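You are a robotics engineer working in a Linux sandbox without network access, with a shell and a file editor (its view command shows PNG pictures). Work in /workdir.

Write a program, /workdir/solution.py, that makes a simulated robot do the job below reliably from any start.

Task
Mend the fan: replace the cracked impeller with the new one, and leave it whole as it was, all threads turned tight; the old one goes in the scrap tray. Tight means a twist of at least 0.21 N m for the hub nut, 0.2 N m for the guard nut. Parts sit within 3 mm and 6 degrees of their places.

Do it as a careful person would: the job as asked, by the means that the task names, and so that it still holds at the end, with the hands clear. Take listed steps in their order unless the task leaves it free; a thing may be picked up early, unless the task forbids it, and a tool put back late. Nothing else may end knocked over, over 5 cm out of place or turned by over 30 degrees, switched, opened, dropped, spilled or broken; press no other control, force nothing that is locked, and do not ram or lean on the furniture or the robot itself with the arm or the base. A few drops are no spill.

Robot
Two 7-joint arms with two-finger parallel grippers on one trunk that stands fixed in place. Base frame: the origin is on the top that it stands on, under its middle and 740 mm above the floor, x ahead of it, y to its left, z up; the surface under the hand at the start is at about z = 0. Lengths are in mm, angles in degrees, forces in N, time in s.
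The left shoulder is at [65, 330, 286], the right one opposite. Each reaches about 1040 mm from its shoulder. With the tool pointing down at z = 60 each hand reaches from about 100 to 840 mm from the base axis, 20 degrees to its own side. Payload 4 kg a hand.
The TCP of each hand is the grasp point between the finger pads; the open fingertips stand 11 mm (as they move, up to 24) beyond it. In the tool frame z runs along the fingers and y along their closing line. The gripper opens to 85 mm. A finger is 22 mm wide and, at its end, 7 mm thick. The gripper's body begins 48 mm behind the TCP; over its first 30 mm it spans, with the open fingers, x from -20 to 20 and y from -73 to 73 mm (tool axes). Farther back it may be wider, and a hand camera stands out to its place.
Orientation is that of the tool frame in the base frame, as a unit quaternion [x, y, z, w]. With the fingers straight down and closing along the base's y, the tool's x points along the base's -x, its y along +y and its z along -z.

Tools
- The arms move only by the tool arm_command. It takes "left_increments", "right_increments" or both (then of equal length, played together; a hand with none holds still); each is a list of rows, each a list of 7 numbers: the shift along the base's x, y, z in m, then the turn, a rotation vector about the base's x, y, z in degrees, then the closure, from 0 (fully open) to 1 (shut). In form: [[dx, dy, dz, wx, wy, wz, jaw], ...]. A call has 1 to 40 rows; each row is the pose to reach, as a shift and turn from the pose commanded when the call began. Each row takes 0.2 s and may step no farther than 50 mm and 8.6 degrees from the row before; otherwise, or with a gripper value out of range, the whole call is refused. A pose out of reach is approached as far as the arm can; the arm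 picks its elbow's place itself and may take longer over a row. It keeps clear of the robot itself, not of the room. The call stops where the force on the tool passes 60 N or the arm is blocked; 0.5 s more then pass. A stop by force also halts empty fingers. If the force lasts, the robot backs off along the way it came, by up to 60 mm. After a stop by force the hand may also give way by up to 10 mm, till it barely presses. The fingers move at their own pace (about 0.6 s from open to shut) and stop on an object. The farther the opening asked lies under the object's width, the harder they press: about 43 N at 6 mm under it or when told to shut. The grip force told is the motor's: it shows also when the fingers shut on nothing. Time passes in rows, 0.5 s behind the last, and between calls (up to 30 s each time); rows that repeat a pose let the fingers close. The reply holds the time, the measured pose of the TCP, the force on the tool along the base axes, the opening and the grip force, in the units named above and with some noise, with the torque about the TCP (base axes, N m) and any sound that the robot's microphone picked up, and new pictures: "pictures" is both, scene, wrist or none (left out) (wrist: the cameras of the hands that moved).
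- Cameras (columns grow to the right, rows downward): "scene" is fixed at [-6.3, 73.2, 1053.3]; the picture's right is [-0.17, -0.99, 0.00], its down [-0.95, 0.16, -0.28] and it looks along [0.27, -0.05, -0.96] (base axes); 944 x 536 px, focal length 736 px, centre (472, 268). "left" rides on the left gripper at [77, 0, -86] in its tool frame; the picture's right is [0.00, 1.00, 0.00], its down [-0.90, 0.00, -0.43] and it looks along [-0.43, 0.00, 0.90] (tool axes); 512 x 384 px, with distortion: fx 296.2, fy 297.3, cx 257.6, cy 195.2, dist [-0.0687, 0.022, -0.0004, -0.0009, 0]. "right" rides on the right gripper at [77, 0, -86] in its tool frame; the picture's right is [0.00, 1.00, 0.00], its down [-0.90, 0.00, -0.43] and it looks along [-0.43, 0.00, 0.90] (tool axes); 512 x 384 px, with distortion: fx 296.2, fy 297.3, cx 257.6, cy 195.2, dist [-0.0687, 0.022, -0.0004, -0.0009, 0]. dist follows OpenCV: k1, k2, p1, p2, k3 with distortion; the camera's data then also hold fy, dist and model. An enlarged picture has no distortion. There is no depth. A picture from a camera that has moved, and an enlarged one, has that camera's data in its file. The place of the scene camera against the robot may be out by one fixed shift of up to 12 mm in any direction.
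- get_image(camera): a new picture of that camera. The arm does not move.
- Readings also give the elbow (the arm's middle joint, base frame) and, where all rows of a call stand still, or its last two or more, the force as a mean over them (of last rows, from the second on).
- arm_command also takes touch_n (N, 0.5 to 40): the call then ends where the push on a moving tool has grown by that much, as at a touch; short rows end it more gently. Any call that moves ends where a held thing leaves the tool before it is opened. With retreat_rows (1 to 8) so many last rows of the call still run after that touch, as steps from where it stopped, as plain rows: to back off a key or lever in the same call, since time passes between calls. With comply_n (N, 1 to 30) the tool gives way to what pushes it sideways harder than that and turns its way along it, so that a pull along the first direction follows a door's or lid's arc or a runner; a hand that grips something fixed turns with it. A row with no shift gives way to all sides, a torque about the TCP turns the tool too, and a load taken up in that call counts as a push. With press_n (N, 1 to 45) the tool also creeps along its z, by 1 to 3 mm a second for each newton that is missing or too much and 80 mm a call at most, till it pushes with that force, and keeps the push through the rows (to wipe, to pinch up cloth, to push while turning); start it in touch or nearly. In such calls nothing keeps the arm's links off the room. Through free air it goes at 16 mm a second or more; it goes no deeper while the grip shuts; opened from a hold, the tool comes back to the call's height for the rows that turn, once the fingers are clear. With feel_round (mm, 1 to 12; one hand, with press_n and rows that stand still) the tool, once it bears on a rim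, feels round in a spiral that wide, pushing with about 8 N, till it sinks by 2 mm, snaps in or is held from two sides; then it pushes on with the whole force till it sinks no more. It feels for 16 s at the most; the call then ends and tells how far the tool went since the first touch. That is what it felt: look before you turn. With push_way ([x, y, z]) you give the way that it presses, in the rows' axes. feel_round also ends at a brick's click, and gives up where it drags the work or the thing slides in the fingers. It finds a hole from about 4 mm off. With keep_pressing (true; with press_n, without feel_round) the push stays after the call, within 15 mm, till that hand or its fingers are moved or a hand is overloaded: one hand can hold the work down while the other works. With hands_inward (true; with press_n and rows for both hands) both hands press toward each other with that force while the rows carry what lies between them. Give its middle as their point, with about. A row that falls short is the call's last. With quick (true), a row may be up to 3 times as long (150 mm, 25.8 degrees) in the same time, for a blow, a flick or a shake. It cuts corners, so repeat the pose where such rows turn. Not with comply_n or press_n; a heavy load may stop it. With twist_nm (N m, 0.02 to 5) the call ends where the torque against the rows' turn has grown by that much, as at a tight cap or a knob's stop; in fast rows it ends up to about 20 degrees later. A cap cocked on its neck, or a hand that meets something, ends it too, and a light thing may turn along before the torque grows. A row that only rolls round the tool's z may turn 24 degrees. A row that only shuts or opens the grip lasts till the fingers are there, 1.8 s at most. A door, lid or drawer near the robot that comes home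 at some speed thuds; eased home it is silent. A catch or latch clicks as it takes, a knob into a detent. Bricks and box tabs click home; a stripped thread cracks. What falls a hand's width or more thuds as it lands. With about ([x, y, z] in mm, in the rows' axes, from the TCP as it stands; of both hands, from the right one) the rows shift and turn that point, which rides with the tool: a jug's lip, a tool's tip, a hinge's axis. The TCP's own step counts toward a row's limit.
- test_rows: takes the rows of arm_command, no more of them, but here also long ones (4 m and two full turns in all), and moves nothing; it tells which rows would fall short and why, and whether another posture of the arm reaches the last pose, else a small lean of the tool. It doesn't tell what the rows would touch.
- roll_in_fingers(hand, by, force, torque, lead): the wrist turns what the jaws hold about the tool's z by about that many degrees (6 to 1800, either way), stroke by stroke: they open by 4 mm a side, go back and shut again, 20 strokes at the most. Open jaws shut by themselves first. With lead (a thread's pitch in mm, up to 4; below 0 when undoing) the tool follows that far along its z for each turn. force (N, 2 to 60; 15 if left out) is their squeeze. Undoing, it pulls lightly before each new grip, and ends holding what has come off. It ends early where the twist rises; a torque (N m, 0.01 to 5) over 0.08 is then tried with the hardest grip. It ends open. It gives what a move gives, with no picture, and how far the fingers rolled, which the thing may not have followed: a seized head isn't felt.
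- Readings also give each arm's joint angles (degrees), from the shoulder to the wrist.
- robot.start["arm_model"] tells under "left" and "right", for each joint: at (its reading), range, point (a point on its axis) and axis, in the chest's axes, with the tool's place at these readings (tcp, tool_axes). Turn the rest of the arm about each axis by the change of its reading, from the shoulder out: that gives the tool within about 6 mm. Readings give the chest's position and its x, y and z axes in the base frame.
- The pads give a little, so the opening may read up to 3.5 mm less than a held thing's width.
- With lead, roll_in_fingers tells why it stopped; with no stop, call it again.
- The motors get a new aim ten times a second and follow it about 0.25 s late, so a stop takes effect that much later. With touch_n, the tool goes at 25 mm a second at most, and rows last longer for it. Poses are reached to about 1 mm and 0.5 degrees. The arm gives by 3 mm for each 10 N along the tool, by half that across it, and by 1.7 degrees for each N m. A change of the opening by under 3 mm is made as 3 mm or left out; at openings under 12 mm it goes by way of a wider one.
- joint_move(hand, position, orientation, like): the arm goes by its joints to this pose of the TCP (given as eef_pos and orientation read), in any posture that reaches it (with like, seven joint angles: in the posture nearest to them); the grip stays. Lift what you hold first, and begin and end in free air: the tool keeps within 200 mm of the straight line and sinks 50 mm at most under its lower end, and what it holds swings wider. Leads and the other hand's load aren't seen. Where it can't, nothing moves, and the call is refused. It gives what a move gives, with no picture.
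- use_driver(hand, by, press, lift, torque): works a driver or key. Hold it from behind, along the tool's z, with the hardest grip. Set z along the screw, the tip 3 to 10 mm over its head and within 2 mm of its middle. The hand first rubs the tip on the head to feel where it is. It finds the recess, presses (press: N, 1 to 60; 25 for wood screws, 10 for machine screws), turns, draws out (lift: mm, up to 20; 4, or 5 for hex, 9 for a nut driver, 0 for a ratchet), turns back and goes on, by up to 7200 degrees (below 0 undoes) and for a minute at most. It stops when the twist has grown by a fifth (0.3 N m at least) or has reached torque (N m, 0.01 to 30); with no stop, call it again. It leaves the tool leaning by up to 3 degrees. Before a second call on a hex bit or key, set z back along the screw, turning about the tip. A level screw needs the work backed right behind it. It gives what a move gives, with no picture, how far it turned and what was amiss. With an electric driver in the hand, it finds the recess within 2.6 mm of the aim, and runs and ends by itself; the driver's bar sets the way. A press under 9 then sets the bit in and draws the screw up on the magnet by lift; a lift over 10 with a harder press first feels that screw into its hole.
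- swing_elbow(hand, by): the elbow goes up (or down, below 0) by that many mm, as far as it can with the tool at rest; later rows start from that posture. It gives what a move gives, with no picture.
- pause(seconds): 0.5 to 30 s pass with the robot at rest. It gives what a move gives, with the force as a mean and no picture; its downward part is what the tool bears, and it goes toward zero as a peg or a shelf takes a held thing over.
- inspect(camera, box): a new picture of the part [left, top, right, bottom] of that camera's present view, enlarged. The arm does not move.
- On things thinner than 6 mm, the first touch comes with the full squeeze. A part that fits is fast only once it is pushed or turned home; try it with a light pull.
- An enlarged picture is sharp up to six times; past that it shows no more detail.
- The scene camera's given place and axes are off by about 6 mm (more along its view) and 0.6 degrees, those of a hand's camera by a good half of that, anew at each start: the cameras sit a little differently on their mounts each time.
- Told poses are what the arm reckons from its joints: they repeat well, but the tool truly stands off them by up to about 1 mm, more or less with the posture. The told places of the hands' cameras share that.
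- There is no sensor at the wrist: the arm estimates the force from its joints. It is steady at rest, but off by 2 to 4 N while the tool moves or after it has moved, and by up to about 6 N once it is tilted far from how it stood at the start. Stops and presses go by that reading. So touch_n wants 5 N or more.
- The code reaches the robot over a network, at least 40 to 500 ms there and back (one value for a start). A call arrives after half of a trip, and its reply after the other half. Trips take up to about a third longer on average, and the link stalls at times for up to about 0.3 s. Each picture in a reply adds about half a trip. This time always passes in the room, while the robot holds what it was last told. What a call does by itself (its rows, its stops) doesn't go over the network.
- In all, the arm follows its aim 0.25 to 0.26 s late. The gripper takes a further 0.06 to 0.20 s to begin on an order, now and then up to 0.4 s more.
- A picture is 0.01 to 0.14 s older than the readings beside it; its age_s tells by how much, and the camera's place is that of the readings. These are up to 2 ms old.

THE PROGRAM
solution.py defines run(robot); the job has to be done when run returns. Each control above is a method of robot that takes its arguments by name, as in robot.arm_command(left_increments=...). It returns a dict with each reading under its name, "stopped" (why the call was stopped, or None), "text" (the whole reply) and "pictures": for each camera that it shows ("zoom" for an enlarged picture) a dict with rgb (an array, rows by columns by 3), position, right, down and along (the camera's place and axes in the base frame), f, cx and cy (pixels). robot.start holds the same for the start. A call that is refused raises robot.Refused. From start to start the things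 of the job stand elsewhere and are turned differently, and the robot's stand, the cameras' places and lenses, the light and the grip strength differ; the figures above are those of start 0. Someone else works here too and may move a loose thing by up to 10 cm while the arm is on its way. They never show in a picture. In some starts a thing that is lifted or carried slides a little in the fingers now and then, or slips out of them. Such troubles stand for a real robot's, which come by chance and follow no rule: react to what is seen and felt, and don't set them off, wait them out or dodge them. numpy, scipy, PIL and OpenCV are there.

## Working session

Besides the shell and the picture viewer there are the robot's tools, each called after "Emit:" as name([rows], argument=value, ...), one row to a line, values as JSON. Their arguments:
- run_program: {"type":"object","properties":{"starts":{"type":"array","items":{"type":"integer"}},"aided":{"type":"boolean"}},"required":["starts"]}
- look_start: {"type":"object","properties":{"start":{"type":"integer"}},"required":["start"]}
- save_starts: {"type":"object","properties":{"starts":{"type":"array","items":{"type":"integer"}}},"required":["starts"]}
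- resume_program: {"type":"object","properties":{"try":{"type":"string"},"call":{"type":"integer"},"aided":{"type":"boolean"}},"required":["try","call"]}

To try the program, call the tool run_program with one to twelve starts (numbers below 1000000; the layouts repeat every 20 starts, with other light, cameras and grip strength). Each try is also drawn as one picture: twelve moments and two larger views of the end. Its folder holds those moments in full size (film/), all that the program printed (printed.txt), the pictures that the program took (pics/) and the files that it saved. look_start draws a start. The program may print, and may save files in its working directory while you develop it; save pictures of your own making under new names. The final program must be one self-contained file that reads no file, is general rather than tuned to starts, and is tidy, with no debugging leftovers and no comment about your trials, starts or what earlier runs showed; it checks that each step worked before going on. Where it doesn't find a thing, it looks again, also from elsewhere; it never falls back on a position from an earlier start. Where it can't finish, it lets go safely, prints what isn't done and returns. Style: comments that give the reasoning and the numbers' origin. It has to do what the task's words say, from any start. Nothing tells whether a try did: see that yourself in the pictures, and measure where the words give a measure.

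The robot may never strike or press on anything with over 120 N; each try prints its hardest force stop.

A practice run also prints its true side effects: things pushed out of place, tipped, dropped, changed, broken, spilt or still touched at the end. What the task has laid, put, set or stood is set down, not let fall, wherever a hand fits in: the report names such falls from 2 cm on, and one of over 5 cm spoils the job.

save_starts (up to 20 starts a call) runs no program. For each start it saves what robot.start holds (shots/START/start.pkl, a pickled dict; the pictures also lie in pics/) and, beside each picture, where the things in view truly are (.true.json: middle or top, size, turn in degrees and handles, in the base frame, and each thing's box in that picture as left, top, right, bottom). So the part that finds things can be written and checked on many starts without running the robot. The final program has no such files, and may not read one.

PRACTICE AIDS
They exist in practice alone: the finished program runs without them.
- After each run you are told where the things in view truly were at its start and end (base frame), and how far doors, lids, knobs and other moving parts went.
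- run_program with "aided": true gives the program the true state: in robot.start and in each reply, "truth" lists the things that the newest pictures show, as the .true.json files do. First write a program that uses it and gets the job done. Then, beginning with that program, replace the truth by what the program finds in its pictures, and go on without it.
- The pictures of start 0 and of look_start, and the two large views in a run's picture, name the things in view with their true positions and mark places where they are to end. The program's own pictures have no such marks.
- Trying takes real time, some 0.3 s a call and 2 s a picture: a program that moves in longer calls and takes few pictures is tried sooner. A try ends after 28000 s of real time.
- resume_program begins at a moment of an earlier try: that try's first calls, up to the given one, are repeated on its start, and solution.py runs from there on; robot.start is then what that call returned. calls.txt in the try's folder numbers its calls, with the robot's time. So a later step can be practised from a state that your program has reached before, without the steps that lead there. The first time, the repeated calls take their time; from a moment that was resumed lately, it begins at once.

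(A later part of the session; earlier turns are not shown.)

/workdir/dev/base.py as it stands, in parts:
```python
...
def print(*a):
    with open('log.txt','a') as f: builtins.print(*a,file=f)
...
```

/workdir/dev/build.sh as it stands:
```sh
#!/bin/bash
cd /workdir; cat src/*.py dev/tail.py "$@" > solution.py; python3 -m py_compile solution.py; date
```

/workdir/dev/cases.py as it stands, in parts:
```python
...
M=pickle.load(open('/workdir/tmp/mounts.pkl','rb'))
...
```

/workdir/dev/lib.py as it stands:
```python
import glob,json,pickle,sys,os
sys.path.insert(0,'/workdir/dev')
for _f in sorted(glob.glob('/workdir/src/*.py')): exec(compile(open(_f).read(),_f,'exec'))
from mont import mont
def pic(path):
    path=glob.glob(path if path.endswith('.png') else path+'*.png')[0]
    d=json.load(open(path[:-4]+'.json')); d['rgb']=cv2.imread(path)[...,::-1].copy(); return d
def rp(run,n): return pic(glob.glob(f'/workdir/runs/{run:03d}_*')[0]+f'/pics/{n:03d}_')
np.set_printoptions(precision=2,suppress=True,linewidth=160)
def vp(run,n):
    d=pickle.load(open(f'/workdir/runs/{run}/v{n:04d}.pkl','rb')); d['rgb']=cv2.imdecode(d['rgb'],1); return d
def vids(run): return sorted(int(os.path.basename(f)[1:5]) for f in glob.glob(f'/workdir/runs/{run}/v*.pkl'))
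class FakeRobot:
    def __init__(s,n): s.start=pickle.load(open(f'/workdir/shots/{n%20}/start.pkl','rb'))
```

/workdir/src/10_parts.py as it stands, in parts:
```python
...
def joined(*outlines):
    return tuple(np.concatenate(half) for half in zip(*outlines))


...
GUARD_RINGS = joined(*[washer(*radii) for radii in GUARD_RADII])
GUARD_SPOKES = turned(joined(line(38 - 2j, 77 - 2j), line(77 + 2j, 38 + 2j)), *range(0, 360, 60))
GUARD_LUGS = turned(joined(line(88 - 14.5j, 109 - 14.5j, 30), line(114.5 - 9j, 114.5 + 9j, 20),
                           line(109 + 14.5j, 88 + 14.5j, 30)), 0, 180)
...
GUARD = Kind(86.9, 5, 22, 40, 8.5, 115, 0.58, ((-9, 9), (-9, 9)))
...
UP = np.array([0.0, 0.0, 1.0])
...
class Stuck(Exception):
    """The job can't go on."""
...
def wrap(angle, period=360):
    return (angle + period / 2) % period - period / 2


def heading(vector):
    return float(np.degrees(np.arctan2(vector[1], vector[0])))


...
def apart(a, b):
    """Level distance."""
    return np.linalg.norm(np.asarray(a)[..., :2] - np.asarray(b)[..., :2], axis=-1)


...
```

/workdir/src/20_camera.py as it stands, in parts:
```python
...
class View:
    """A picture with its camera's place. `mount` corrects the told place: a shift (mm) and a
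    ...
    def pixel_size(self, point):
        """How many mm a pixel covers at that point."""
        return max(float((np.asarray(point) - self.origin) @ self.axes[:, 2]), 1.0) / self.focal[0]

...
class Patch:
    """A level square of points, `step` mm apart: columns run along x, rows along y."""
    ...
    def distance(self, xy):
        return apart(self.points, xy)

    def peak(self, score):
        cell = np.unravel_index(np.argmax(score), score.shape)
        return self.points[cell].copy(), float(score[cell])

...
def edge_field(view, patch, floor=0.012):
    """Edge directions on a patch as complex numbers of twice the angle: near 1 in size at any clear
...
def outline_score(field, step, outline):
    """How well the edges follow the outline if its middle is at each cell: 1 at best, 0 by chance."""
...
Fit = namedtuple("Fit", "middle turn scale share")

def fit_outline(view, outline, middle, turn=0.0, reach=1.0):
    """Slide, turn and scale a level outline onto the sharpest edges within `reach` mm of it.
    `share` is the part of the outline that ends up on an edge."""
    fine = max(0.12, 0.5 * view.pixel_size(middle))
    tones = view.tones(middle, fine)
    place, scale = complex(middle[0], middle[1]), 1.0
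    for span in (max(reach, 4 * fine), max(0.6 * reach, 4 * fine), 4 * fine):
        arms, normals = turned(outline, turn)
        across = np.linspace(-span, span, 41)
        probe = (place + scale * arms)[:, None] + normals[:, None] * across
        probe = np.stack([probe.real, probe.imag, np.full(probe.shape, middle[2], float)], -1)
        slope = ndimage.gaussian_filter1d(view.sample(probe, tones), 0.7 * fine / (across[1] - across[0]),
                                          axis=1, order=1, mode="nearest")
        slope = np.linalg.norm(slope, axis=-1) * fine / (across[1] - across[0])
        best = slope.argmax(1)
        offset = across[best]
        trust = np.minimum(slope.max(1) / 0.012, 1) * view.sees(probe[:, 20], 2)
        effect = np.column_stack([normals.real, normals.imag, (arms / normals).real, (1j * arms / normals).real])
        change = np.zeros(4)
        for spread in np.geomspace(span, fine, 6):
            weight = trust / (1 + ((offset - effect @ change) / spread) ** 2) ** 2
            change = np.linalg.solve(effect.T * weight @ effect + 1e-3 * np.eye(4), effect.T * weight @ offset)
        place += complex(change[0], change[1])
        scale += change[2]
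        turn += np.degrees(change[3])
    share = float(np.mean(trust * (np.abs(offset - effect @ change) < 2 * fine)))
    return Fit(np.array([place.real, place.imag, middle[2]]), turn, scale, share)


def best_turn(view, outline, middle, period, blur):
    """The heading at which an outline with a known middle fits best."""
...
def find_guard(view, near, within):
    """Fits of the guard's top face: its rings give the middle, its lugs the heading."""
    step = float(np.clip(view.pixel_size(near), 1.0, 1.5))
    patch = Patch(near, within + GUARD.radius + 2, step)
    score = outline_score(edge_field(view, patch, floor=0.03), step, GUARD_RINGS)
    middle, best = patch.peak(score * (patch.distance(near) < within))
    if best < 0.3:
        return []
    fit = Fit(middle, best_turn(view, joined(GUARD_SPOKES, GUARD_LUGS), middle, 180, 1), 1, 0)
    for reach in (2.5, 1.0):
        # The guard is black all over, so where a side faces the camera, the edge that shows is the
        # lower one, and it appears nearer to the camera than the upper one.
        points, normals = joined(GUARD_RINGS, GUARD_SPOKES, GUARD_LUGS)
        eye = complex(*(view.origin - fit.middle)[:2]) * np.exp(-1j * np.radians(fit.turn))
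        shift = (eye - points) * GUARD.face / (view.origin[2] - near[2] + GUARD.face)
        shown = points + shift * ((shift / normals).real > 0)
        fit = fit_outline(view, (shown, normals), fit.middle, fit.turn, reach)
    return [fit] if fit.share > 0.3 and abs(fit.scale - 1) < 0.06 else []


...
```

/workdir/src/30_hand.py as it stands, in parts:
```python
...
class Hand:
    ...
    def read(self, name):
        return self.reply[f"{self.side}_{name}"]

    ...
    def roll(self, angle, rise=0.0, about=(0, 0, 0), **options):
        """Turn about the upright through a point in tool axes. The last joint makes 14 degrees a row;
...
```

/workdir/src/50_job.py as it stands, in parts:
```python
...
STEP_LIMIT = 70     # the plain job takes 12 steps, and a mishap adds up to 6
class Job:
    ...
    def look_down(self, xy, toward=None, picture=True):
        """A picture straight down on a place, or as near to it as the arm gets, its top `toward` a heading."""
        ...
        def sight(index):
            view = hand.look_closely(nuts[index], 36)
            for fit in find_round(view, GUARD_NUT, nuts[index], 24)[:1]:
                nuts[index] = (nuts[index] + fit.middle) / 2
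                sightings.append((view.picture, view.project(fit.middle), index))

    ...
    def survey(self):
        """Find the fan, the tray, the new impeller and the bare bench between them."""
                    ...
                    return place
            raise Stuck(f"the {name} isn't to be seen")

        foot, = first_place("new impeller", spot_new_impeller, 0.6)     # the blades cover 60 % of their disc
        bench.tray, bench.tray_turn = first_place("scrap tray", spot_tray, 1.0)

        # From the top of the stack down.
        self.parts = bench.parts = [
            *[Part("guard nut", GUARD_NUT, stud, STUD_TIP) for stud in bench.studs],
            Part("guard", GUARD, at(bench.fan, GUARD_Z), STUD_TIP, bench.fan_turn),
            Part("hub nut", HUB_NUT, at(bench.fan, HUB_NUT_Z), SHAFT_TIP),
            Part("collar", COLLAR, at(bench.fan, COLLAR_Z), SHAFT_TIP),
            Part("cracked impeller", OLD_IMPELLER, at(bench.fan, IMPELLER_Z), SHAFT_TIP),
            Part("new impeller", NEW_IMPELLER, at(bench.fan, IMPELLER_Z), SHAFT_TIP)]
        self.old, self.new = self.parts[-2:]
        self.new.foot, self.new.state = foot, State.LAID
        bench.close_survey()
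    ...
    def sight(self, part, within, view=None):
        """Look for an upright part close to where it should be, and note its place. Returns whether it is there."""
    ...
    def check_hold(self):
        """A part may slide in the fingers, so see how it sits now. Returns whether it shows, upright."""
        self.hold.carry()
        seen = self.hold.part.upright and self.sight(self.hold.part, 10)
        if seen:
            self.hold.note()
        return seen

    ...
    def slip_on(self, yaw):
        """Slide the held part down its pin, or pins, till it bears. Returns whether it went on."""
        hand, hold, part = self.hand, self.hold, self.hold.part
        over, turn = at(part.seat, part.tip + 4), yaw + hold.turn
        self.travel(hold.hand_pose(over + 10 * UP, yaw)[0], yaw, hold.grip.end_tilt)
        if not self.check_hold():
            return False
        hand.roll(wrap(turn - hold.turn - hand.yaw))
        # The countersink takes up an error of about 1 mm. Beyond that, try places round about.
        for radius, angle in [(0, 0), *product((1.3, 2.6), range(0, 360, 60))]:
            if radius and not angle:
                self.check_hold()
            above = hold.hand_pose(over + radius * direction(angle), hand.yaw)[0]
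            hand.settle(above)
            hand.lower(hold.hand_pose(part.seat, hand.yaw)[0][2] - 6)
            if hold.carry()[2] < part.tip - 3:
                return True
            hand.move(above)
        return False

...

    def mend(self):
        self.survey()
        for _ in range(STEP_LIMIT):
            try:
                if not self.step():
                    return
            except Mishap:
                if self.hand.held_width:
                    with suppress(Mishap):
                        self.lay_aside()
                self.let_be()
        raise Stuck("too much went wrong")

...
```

View /workdir/tmp/m.jpg

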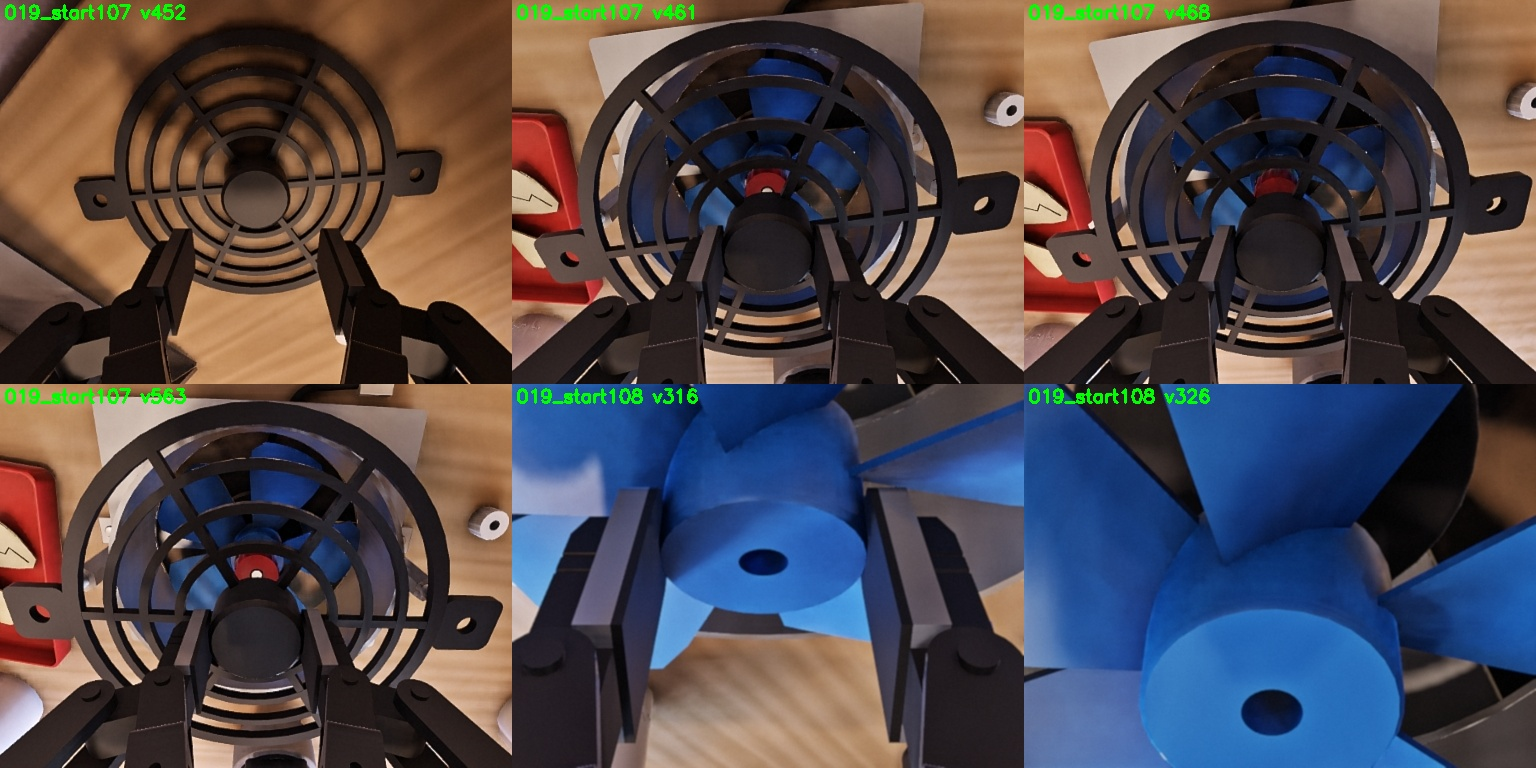

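```bash
cd /workdir/dev; cat > t16.py <<'EOF'
from cases import *
def fg(view, near, within):
    step = float(np.clip(view.pixel_size(near), 1.0, 1.5))
    patch = Patch(near, within + GUARD.radius + 2, step)
    score = outline_score(edge_field(view, patch, floor=0.03), step, GUARD_RINGS)
    middle, best = patch.peak(score * (patch.distance(near) < within))
    return best
for f in sorted(glob.glob('/workdir/runs/01[3679]*/log.txt')):
    run=f.split('/')[-2]; L=open(f).read()
    for m in re.finditer(r'>> check_hold.*\n>> sight.*\n.*\n(?:   TRUE.*\n)*  == find_guard \[v(\d+), \[(.*?)\], 10\]',L):
        v=View(vp(run,int(m[1])),M[run]); near=np.array(m[2].split(),float); o=[]
        for dz in (0,-3,-6):
            r=find_guard(v,near+dz*UP,10)
            o.append('-' if not r else f"{(v.origin+(r[0].middle-v.origin)/r[0].scale-near).round(1)} t{r[0].turn:.1f} s{r[0].scale:.3f} sh{r[0].share:.2f}")
        if '107' in run or 'sh0.7' not in o[0] and 'sh0.6' not in o[0] and 'sh0.8' not in o[0]: print(run,m[1],*o,sep=' | ')
        else: print(o[0][-11:],end=' ')
EOF
python3 t16.py; cd ..; grep -h -A4 ">> check_hold" runs/01[3679]*/log.txt | grep find_round | sed -E 's/.*(K[0-9]+).*-> /\1 /; s/\[Fit\(\[.*\] //' | grep -vE "s(0.99|1.00)" | tr '\n' ' '
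```

```text
013_start0 | 739 | [ 0.5 -0.1 -0.7] t90.5 s0.994 sh0.52 | [ 0.4 -0.1 -0.7] t90.6 s1.020 sh0.59 | [ 0.2 -0.2 -5.3] t88.8 s1.006 sh0.38
013_start11 | 787 | [-0.4 -0.2 -0.3] t87.3 s0.997 sh0.53 | [-0.4 -0.2 -0.4] t87.4 s1.023 sh0.69 | [-1.6 -1.  -5.7] t85.6 s1.003 sh0.43
013_start15 | 726 | [-0.1 -0.3 -0.6] t94.9 s0.995 sh0.57 | [-0.1 -0.3 -0.6] t94.9 s1.021 sh0.66 | [-0.4  0.2 -4.5] t96.2 s1.012 sh0.46
.006 sh0.63 .000 sh0.61 013_start2 | 840 | [0.2 0.1 0.1] t89.9 s1.001 sh0.55 | [ 0.2  0.1 -0.1] t89.7 s1.026 sh0.67 | [-0.4 -0.  -6.4] t92.0 s0.997 sh0.42
.998 sh0.65 .999 sh0.64 016_start1 | 1182 | [-0.3  0.4  0.3] t90.1 s1.002 sh0.52 | [-0.4  0.4 -0.2] t90.2 s1.026 sh0.66 | [-0.5  0.1 -5.4] t92.3 s1.005 sh0.34
.004 sh0.63 .000 sh0.66 016_start13 | 522 | [ 0.1 -0.2 -0. ] t90.2 s1.000 sh0.54 | [-0.  -0.3 -0.3] t90.2 s1.025 sh0.69 | [-0.7  0.1 -5.8] t91.6 s1.002 sh0.38
016_start14 | 591 | [-0.6 -0.1  0.4] t89.4 s1.004 sh0.52 | [-0.7 -0.1  0. ] t89.5 s1.027 sh0.64 | [-0.6 -1.9 -5.9] t92.1 s1.001 sh0.33
016_start16 | 587 | [-0.3  0.  -0.4] t90.3 s0.997 sh0.58 | [-0.3  0.  -0.4] t90.3 s1.022 sh0.67 | [-0.6  1.  -5. ] t88.5 s1.009 sh0.42
.004 sh0.66 016_start4 | 586 | [-0.4  0.1  0. ] t89.8 s1.000 sh0.57 | [-0.4  0.  -0.1] t89.8 s1.026 sh0.68 | [-1.  -0.8 -5.9] t88.3 s1.001 sh0.40
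.996 sh0.64 K10 t0.00 s0.981 sh0.53)] K15 t0.00 s0.986 sh0.93)] K16 t0.00 s1.029 sh0.95)] K16 t0.00 s1.012 sh0.97)] K28 t0.00 s0.982 sh0.74)] K10 t-0.00 s0.986 sh0.61)] K15 t-0.00 s0.985 sh0.99)] K10 t-0.00 s0.939 sh0.67)] K10 t0.00 s0.983 sh0.67)] K15 t-0.00 s1.037 sh0.94)] K10 [] K10 t-0.00 s1.011 sh0.71)] K15 t-0.00 s0.986 sh0.97)] K16 t-0.00 s1.047 sh0.96)] K10 [] K10 [] K10 [] K10 [] K10 [] K10 [] K10 t-0.00 s0.977 sh0.52)] K15 t-0.00 s0.988 sh0.94)] K16 t-0.00 s1.011 sh0.97)] K10 t-0.00 s0.976 sh0.59)] K28 t-0.00 s0.989 sh0.54)] K15 t-0.00 s1.012 sh0.98)] K16 t0.00 s1.037 sh0.99)] K16 t0.00 s1.026 sh0.99)] K15 t-0.00 s1.014 sh0.99)] K28 t0.00 s0.985 sh0.87)] Traceback (most recent call last):
  File "/workdir/dev/t16.py", line 11, in <module>
    v=View(vp(run,int(m[1])),M[run]); near=np.array(m[2].split(),float); o=[]
                             ~^^^^^
KeyError: '017_start21'
```

```bash
cd /workdir; cat dev/mounts.py | head -20; grep -A4 ">> check_hold" runs/01[3679]*/log.txt | grep "find_round.*K10" | sed -E 's#runs/([^/]*)/.*\[(v[0-9]+), K10.*-> #\1 \2 #; s/\[Fit\(\[.*\] t[^ ]+//; s/_start/:/; s/\)\]//' | tr '\n' '|'
```

```text
from lib import *
import re
M=pickle.load(open('/workdir/tmp/mounts.pkl','rb'))
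for f in sorted(glob.glob('/workdir/runs/0[1-9][0-9]_start*/log.txt')):
    run=f.split('/')[-2]; L=open(f).read().split('\n')
    if run in M or run<'013' or run.startswith('015'): continue
    ids=iter([int(x.split()[0][1:]) for x in L if re.match(r'#\d+ inspect',x)])
    l=[x for x in L if x.startswith('>> measure_studs')][0]
    m=re.search(r'Fit\(\[(.*?)\] t(\S+)',l); g=Fit(np.array(m[1].split(),float),float(m[2]),1,1)
    class H:
        twist=0
        def look_closely(s,*a): return View(vp(run,next(ids)))
        def __getattr__(s,n): return lambda *a,**k:0
    j=Job.__new__(Job); j.hand=H(); s=j.measure_studs(g); M[run]=j.hand.mount
pickle.dump(M,open('/workdir/tmp/mounts.pkl','wb'))
013:0 v479  s0.981 sh0.53|013:11 v518  s0.995 sh0.73|013:15 v461  s0.986 sh0.61|013:17 v462  s0.939 sh0.67|013:17 v471  s1.001 sh0.61|013:18 v507  s0.983 sh0.67|013:2 v495 []|013:2 v514  s1.008 sh0.70|013:2 v523  s1.011 sh0.71|013:3 v460 []|013:3 v481 []|013:3 v501 []|013:3 v521 []|013:3 v542 []|013:3 v562 []|013:3 v582  s0.977 sh0.52|013:9 v496  s0.976 sh0.59|016:1 v433  s0.996 sh0.95|016:1 v1043  s1.002 sh0.95|016:10 v579  s1.003 sh0.97|016:10 v1644  s1.003 sh0.98|016:12 v1231  s0.997 sh0.99|016:13 v390  s1.003 sh0.94|016:14 v453  s1.004 sh0.99|016:16 v452  s1.000 sh0.98|016:19 v468  s0.999 sh0.97|016:4 v448  s1.006 sh0.92|016:5 v633  s0.997 sh0.92|016:6 v611  s1.002 sh0.94|017:21 v589  s0.998 sh0.97|017:26 v452  s1.001 sh0.96|017:27 v406  s1.001 sh0.94|017:29 v331  s1.007 sh0.97|017:31 v618  s0.999 sh0.97|017:33 v422  s1.000 sh1.00|017:38 v415  s1.009 sh0.94|017:40 v551  s0.999 sh0.94|019:100 v339  s0.997 sh0.98|019:101 v347  s0.994 sh0.96|019:102 v388  s0.998 sh0.96|019:103 v337  s1.002 sh0.95|019:104 v345  s1.001 sh0.98|019:105 v345  s1.008 sh0.94|019:106 v382  s1.009 sh0.94|019:107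 v341  s1.004 sh0.89|019:108 v465  s1.005 sh0.99|019:109 v345  s1.006 sh0.99|019:110 v337  s1.005 sh0.93|019:111 v339  s1.003 sh0.99|
```

```bash
cd /workdir; grep -H AUDIT runs/01[3467]*/log.txt | sed -E 's#runs/([0-9]+)_start([0-9]+)/log.txt:AUDIT#\1:\2#; s/guard nut/G/; s/hub nut/H/; s/\.0//g' | awk '{printf "%s %s %s>%s | ", $1,$2,$3,$4}'; echo; for r in 019_start110 019_start101; do n=$(grep -n ">> slip_on" runs/$r/log.txt | tail -1 | cut -d: -f1); tail -n +$n runs/$r/log.txt | grep -E "stroke/roll|is_tight/roll|comes_off/|lower/|find_round" | sed -E 's#^(\#[0-9]+) ([a-z_<>]+/)*([a-z_]+/[a-z_]+) t[0-9.]+#\1 \3#; s/ e\[[^ ]+ [^ ]+ / e[/; s/ q\[.*\]//; s/STOP.*/STOP/'; echo; done
```

```text
016:1 H 156>156 | 016:1 G -97>-98 | 016:1 G -39>-39 | 016:10 H -21>-28 | 016:10 G -155>-163 | 016:10 G -169>-169 | 016:12 H -65>-66 | 016:12 G 100>97 | 016:12 G 169>169 | 016:13 H -149>-150 | 016:13 G -166>-166 | 016:13 G -8>-8 | 016:14 H -164>-164 | 016:14 G 56>56 | 016:14 G -148>-148 | 016:16 H -154>-154 | 016:16 G 163>159 | 016:16 G -175>-175 | 016:19 H -143>-143 | 016:19 G -172>-172 | 016:19 G 105>105 | 016:4 H 159>159 | 016:4 G -163>-164 | 016:4 G -179>-180 | 016:6 H -144>-145 | 016:6 G -154>-157 | 016:6 G -100>-100 | 017:21 H -145>-146 | 017:21 G 95>94 | 017:21 G -120>-121 | 017:26 H 999>999 | 017:26 G -133>-139 | 017:26 G -20>-20 | 017:27 H 999>999 | 017:27 G 46>46 | 017:27 G 19>18 | 017:29 H 178>178 | 017:29 G -167>-169 | 017:29 G -177>-177 | 017:31 H -146>-147 | 017:31 G -163>-166 | 017:31 G 48>48 | 017:33 H -150>-150 | 017:33 G -161>-163 | 017:33 G -11>-12 | 017:38 H -46>-47 | 017:38 G -146>-148 | 017:38 G 178>178 | 017:40 H 92>91 | 017:40 G 107>105 | 017:40 G 177>176 | 
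  == find_round [v603, K16, [ 324.23 -119.57  148.2 ], 10] -> [Fit([ 324.18 -118.91  148.2 ] t0.00 s0.996 sh0.96)]
#606 lower/move p[320.5 -124.0 144.7] e[-141.36] F[-0.4 -0.9 3.0] Tz 0.29 w25.5 g48.4 STOP
#607 lower/move p[320.6 -124.0 142.3] e[-141.21] F[0.4 0.3 4.5] Tz 0.28 w25.5 g47.8  
#608 lower/move p[320.1 -124.2 138.8] e[-141.21] F[-0.5 -0.2 2.5] Tz 0.33 w25.5 g47.8 STOP
#609 lower/move p[320.1 -124.1 138.7] e[-141.72] F[-1.4 -0.3 7.6] Tz 0.3 w25.5 g47.7  
#610 lower/move p[320.1 -124.1 138.7] e[-141.72] F[-0.5 -0.1 5.4] Tz 0.3 w25.5 g47.9  
#611 stroke/roll p[327.3 -114.1 137.8] e[67.57] F[2.1 -4.4 7.3] Tz 0.28 w25.5 g47.6  
#612 comes_off/move p[327.3 -114.1 137.9] e[67.57] F[4.1 -2.6 -3.4] Tz 0.28 w25.5 g47.5  
#619 stroke/roll p[325.0 -119.7 137.4] e[68.49] F[0.9 1.9 -1.8] Tz 0.08 w25.5 g48.1  
#626 stroke/roll p[325.0 -119.3 135.9] e[68.24] F[2.8 -1.1 -2.6] Tz 0.21 w25.5 g47.7  
#631 stroke/roll p[324.9 -120.0 135.3] e[68.81] F[0.7 -3.1 0.6] Tz 0.06 w25.5 g48.3  
#637 stroke/roll p[324.9 -120.2 134.4] e[68.24] F[-0.5 0.1 -2.1] Tz 0.22 w25.5 g47.7  
#644 stroke/roll p[324.6 -120.3 133.0] e[68.65] F[-0.6 -2.1 -1.4] Tz 0.02 w25.5 g47.4  
#651 stroke/roll p[325.0 -119.9 132.1] e[68.24] F[1.5 1.1 -2.7] Tz 0.22 w25.5 g47.8  
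#658 stroke/roll p[325.0 -119.5 131.7] e[68.81] F[3.1 -2.6 -1.6] Tz 0.31 w25.2 g48.1  
#665 stroke/roll p[325.1 -119.8 133.6] e[69.48] F[-2.0 -1.5 1.8] Tz 0.7 w25.5 g47.6  
#670 stroke/roll p[325.1 -119.1 133.8] e[69.64] F[-1.4 0.3 0.0] Tz 0.79 w25.5 g47.8  
#677 stroke/roll p[324.8 -119.6 133.0] e[69.22] F[1.5 1.0 2.6] Tz 0.61 w25.5 g47.3  
#682 is_tight/roll p[325.1 -119.7 131.6] e[-142.8] F[-1.4 -0.4 3.6] Tz -0.01 w25.5 g47.2 STOP
#689 is_tight/roll p[324.8 -120.1 132.1] e[-138.42] F[1.1 -1.6 2.2] Tz -0.07 w25.2 g47.9 STOP
#695 is_tight/roll p[324.9 -120.0 132.1] e[-136.93] F[-0.5 0.0 5.3] Tz -0.13 w25.2 g47.9 STOP
  == find_round [v698, K16, [ 324.73 -119.69  121.  ], 8] -> [Fit([ 324.76 -119.59  121.  ] t0.00 s0.997 sh0.90)]

  == find_round [v580, K16, [ 324.56 -119.91  148.5 ], 10] -> [Fit([ 323.99 -120.15  148.5 ] t0.00 s0.996 sh0.99)]
#584 lower/move p[325.2 -120.1 145.1] e[-141.93] F[0.2 1.0 1.9] Tz 0.24 w25.5 g44.3 STOP
#585 lower/move p[325.2 -120.0 145.2] e[-141.36] F[-1.7 0.0 5.8] Tz 0.28 w25.5 g44.8  
#586 lower/move p[325.1 -120.0 145.1] e[-141.36] F[-0.6 0.6 1.4] Tz 0.28 w25.5 g45.5  
  == find_round [v588, K16, [ 325.14 -120.03  139.4 ], 10] -> [Fit([ 325.41 -119.78  139.4 ] t0.00 s0.997 sh0.99)]
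#590 lower/move p[326.7 -120.4 145.9] e[-141.72] F[1.0 0.2 0.9] Tz 0.05 w25.5 g44.2 STOP
#591 lower/move p[326.6 -120.5 145.9] e[-141.72] F[1.8 0.1 4.9] Tz 0.06 w25.5 g44.8  
#592 lower/move p[326.3 -120.6 145.9] e[-141.72] F[1.8 0.4 3.4] Tz 0.04 w25.5 g44.6  
#597 lower/move p[324.7 -119.3 145.2] e[-141.72] F[0.4 -0.5 0.3] Tz 0.01 w25.5 g44.6 STOP
#598 lower/move p[325.0 -119.2 145.2] e[-141.72] F[-2.0 -2.1 5.5] Tz 0.0 w25.5 g44.7  
#599 lower/move p[325.1 -119.2 145.5] e[-141.72] F[-1.2 -1.8 1.7] Tz -0.03 w25.5 g45.1  
#604 lower/move p[324.3 -118.6 146.0] e[-141.32] F[1.3 0.3 1.5] Tz 0.01 w25.5 g44.8 STOP
#605 lower/move p[324.2 -118.7 146.0] e[-141.36] F[1.3 2.2 5.5] Tz 0.03 w25.5 g44.7  
#606 lower/move p[324.2 -118.8 146.0] e[-141.35] F[0.6 0.0 4.0] Tz 0.01 w25.5 g44.8  
#610 lower/move p[323.6 -120.3 145.2] e[-141.83] F[0.9 0.7 -1.4] Tz -0.06 w25.5 g44.8 STOP
#611 lower/move p[324.0 -120.3 144.0] e[-141.46] F[3.5 0.2 -0.3] Tz -0.01 w25.5 g44.9  
#612 lower/move p[324.4 -120.5 139.2] e[-141.46] F[1.8 -0.5 1.0] Tz 0.1 w25.5 g45.0 STOP
#613 lower/move p[324.3 -120.5 139.2] e[-141.46] F[5.0 -1.7 4.9] Tz 0.12 w25.5 g45.4  
#614 lower/move p[324.3 -120.5 139.2] e[-141.46] F[5.2 -1.4 2.4] Tz 0.12 w25.5 g45.2  
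#615 stroke/roll p[324.9 -119.6 138.7] e[68.65] F[3.8 -0.8 6.4] Tz -0.09 w25.5 g44.9  
#616 comes_off/move p[324.9 -119.6 138.7] e[68.56] F[9.1 2.5 -10.0] Tz -0.13 w25.5 g45.1  
#621 stroke/roll p[324.7 -120.1 137.8] e[67.98] F[-3.2 -1.8 -4.8] Tz -0.1 w25.5 g44.6  
#627 stroke/roll p[324.6 -120.4 136.6] e[68.24] F[1.0 0.0 -5.0] Tz 0.02 w25.5 g44.6  
#632 stroke/roll p[324.7 -120.1 136.0] e[68.08] F[0.1 -0.9 -3.2] Tz 0.14 w25.5 g44.8  
#637 stroke/roll p[324.3 -119.9 134.5] e[67.98] F[2.2 -1.3 -3.4] Tz 0.17 w25.5 g44.2  
#642 stroke/roll p[325.0 -119.9 133.2] e[67.98] F[2.4 -0.7 -6.0] Tz 0.14 w25.5 g44.9  
#649 stroke/roll p[324.9 -119.6 133.2] e[68.24] F[1.6 0.1 -3.6] Tz 0.08 w25.5 g44.5  
#654 stroke/roll p[324.8 -119.7 134.2] e[68.4] F[1.3 -0.2 -0.6] Tz 0.08 w26.1 g44.7  
#661 stroke/roll p[325.2 -119.0 132.8] e[68.97] F[3.3 0.1 0.0] Tz 0.46 w26.1 g44.7  
#668 stroke/roll p[324.8 -119.7 133.3] e[68.9] F[-0.5 -1.2 -0.4] Tz 0.32 w25.5 g44.5  
#673 is_tight/roll p[324.9 -120.1 131.8] e[-142.55] F[0.4 0.7 -0.3] Tz -0.24 w26.1 g44.6 STOP
#678 is_tight/roll p[324.9 -120.1 131.7] e[-166.11] F[0.4 0.8 0.5] Tz 0.11 w25.2 g44.8 STOP
#683 is_tight/roll p[324.9 -120.2 131.9] e[-134.2] F[-0.5 0.2 1.3] Tz -0.23 w25.2 g45.0 STOP
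  == find_round [v686, K16, [ 324.79 -120.    121.  ], 8] -> [Fit([ 324.96 -120.09  121.  ] t0.00 s0.994 sh0.92)]
```

```bash
cd /workdir; cat > /tmp/e3.py <<'EOF'
import sys; sys.path.insert(0,'/workdir/dev'); from sub import sub
sub('20','''    """Fits of the guard's top face: its rings give the middle, its lugs the heading."""''',
'''    """Fits of the guard's top face, best first: its rings give the middle, its lugs the heading."""''')
sub('20','''    fit = Fit(middle, best_turn(view, joined(GUARD_SPOKES, GUARD_LUGS), middle, 180, 1), 1, 0)
    for reach in (2.5, 1.0):
        # The guard is black all over, so where a side faces the camera, the edge that shows is the
        # lower one, and it appears nearer to the camera than the upper one.
        points, normals = joined(GUARD_RINGS, GUARD_SPOKES, GUARD_LUGS)
        eye = complex(*(view.origin - fit.middle)[:2]) * np.exp(-1j * np.radians(fit.turn))
        shift = (eye - points) * GUARD.face / (view.origin[2] - near[2] + GUARD.face)
        shown = points + shift * ((shift / normals).real > 0)
        fit = fit_outline(view, (shown, normals), fit.middle, fit.turn, reach)
    return [fit] if fit.share > 0.3 and abs(fit.scale - 1) < 0.06 else []
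''','''    turn = best_turn(view, joined(GUARD_SPOKES, GUARD_LUGS), middle, 180, 1)
    points, normals = joined(GUARD_RINGS, GUARD_SPOKES, GUARD_LUGS)
    fits = []
    # If it has slid down in the fingers, it looks smaller by more than a wire's width.
    for scale in (1, 0.975, 0.95):
        fit = Fit(middle, turn, scale, 0)
        for reach in (2.5, 1.0):
            # The guard is black all over, so where a side faces the camera, the edge that shows is the
            # lower one, and it appears nearer to the camera than the upper one.
            eye = complex(*(view.origin - fit.middle)[:2]) * np.exp(-1j * np.radians(fit.turn))
            shift = (eye - points) * GUARD.face / (view.origin[2] - near[2] + GUARD.face)
            shown = points + shift * ((shift / normals).real > 0)
            fit = fit_outline(view, (shown, normals), fit.middle, fit.turn, fit.scale, reach)
        if fit.share > 0.3 and abs(fit.scale - 1) < 0.08:
            fits.append(fit)
    return sorted(fits, key=lambda fit: -fit.share)
''')
sub('20','def fit_outline(view, outline, middle, turn=0.0, reach=1.0):','def fit_outline(view, outline, middle, turn=0.0, scale=1.0, reach=1.0):')
sub('20','    place, scale = complex(middle[0], middle[1]), 1.0\n','    place = complex(middle[0], middle[1])\n')
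sub('50','''        if not self.check_hold():
            return False
        hand.roll(wrap(turn - hold.turn - hand.yaw))
        # The countersink takes up an error of about 1 mm. Beyond that, try places round about.
        for radius, angle in [(0, 0), *product((1.3, 2.6), range(0, 360, 60))]:
            if radius and not angle:
                self.check_hold()
''','''        # The countersink takes up an error of about 1 mm. Beyond that, try places round about.
        for radius, angle in [(0, 0), *product((1.3, 2.6), range(0, 360, 60))]:
            if angle == 0:
                if not self.check_hold() and radius == 0:
                    break
                hand.roll(wrap(turn - hold.turn - hand.yaw))
''')
sub('50','''    def mend(self):
        self.survey()
        for _ in range(STEP_LIMIT):
            try:
                if not self.step():
                    return
''','''    def review(self):
        """With the hand clear, see that what closes the fan still sits in its place."""
        self.look_down(self.bench.fan)
        for part in self.parts[:3]:
            if not self.sight(part, 8):
                raise Stuck(f"the {part.name} doesn't show in its place")

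    def mend(self):
        self.survey()
        for _ in range(STEP_LIMIT):
            try:
                if not self.step():
                    return self.review()
''')
EOF
python3 /tmp/e3.py; cd dev; python3 mounts.py 2>&1 | tail -4
```

```text
  File "/workdir/dev/mounts.py", line 8, in <module>
    l=[x for x in L if x.startswith('>> measure_studs')][0]
      ~~~~~~~~~~~~~~~~~~~~~~~~~~~~~~~~~~~~~~~~~~~~~~~~~~^^^
IndexError: list index out of range
```

```bash
cd /workdir/dev; sed -i "s/or run.startswith('015')/or not any(x.startswith('>> measure_studs') for x in L)/" mounts.py; python3 mounts.py 2>&1 | tail -4; cat > t16.py <<'EOF'
from cases import *
for f in sorted(glob.glob('/workdir/runs/01[3679]*/log.txt')):
    run=f.split('/')[-2]; L=open(f).read()
    for m in re.finditer(r'  == find_guard \[v(\d+), \[(.*?)\], (8|10|15|60)\] -> \[(?:Fit\(\[(.*?)\] t(\S+) s(\S+) sh(.*?)\))?\]',L):
        v=View(vp(run,int(m[1])),M[run]*(m[3]!='60')); near=np.array(m[2].split(),float)
        r=find_guard(v,near,int(m[3]))
        if not r or not m[4]:
            if r or m[4]: print(run,m[1],m[3],'old',m[4],'new',r[:1])
            continue
        d=apart(r[0].middle,np.array(m[4].split(),float)); dt=wrap(r[0].turn-float(m[5]),180)
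        if d>0.35 or abs(dt)>0.3 or abs(r[0].scale-float(m[6]))>0.006: print(run,m[1],m[3],f'd{d:.2f} dt{dt:.2f} s{m[6]}>{r[0].scale:.3f} sh{m[7]}>{r[0].share:.2f}')
        else: print('.',end='')
EOF
time python3 t16.py
```

```text
.......013_start11 778 15 d0.89 dt0.07 s0.999>0.991 sh0.58>0.71
.............................................................................................................................................................................019_start107 461 10 d2.54 dt0.78 s0.997>0.968 sh0.44>0.64
.........................
real	0m34.677s
user	0m28.756s
sys	0m3.876s
```

```bash
cd /workdir; cat dev/x6.py; dev/build.sh dev/x6.py
```

```text
# practice only: let the held part fall now and then, to exercise the recovery
_play=Hand.play; _inj={'n':0,'rng':None}
def play(s,shifts,turns,**o):
    if _inj['rng'] is None: _inj['rng']=np.random.default_rng(int(s.robot.start['pictures']['scene']['rgb'].sum()))
    rng=_inj['rng']; names=[f.name for f in _tb.extract_stack()]
    if s.held_width and 'travel' in names and 'glide' in names and len(shifts)>3 and _inj['n']<3 and rng.random()<0.27:
        _inj['n']+=1; k=int(rng.integers(2,len(shifts)+1)); jaw=1-(s.held_width+10)/85
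        rows=[[float(v) for v in(*(a/1000),*b,1.0 if i<k-2 else jaw)] for i,(a,b) in enumerate(zip(shifts[:k],turns[:k]))]
        LOG('DROP',k,len(shifts)); s.robot.arm_command(right_increments=rows)
        s.reply=s.robot.arm_command(right_increments=[[0,0,0,0,0,0,1.0]]); s.take_readings_as_aim()
        s.went_through(); raise Mishap
    return _play(s,shifts,turns,**o)
Hand.play=play
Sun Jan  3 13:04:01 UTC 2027
```

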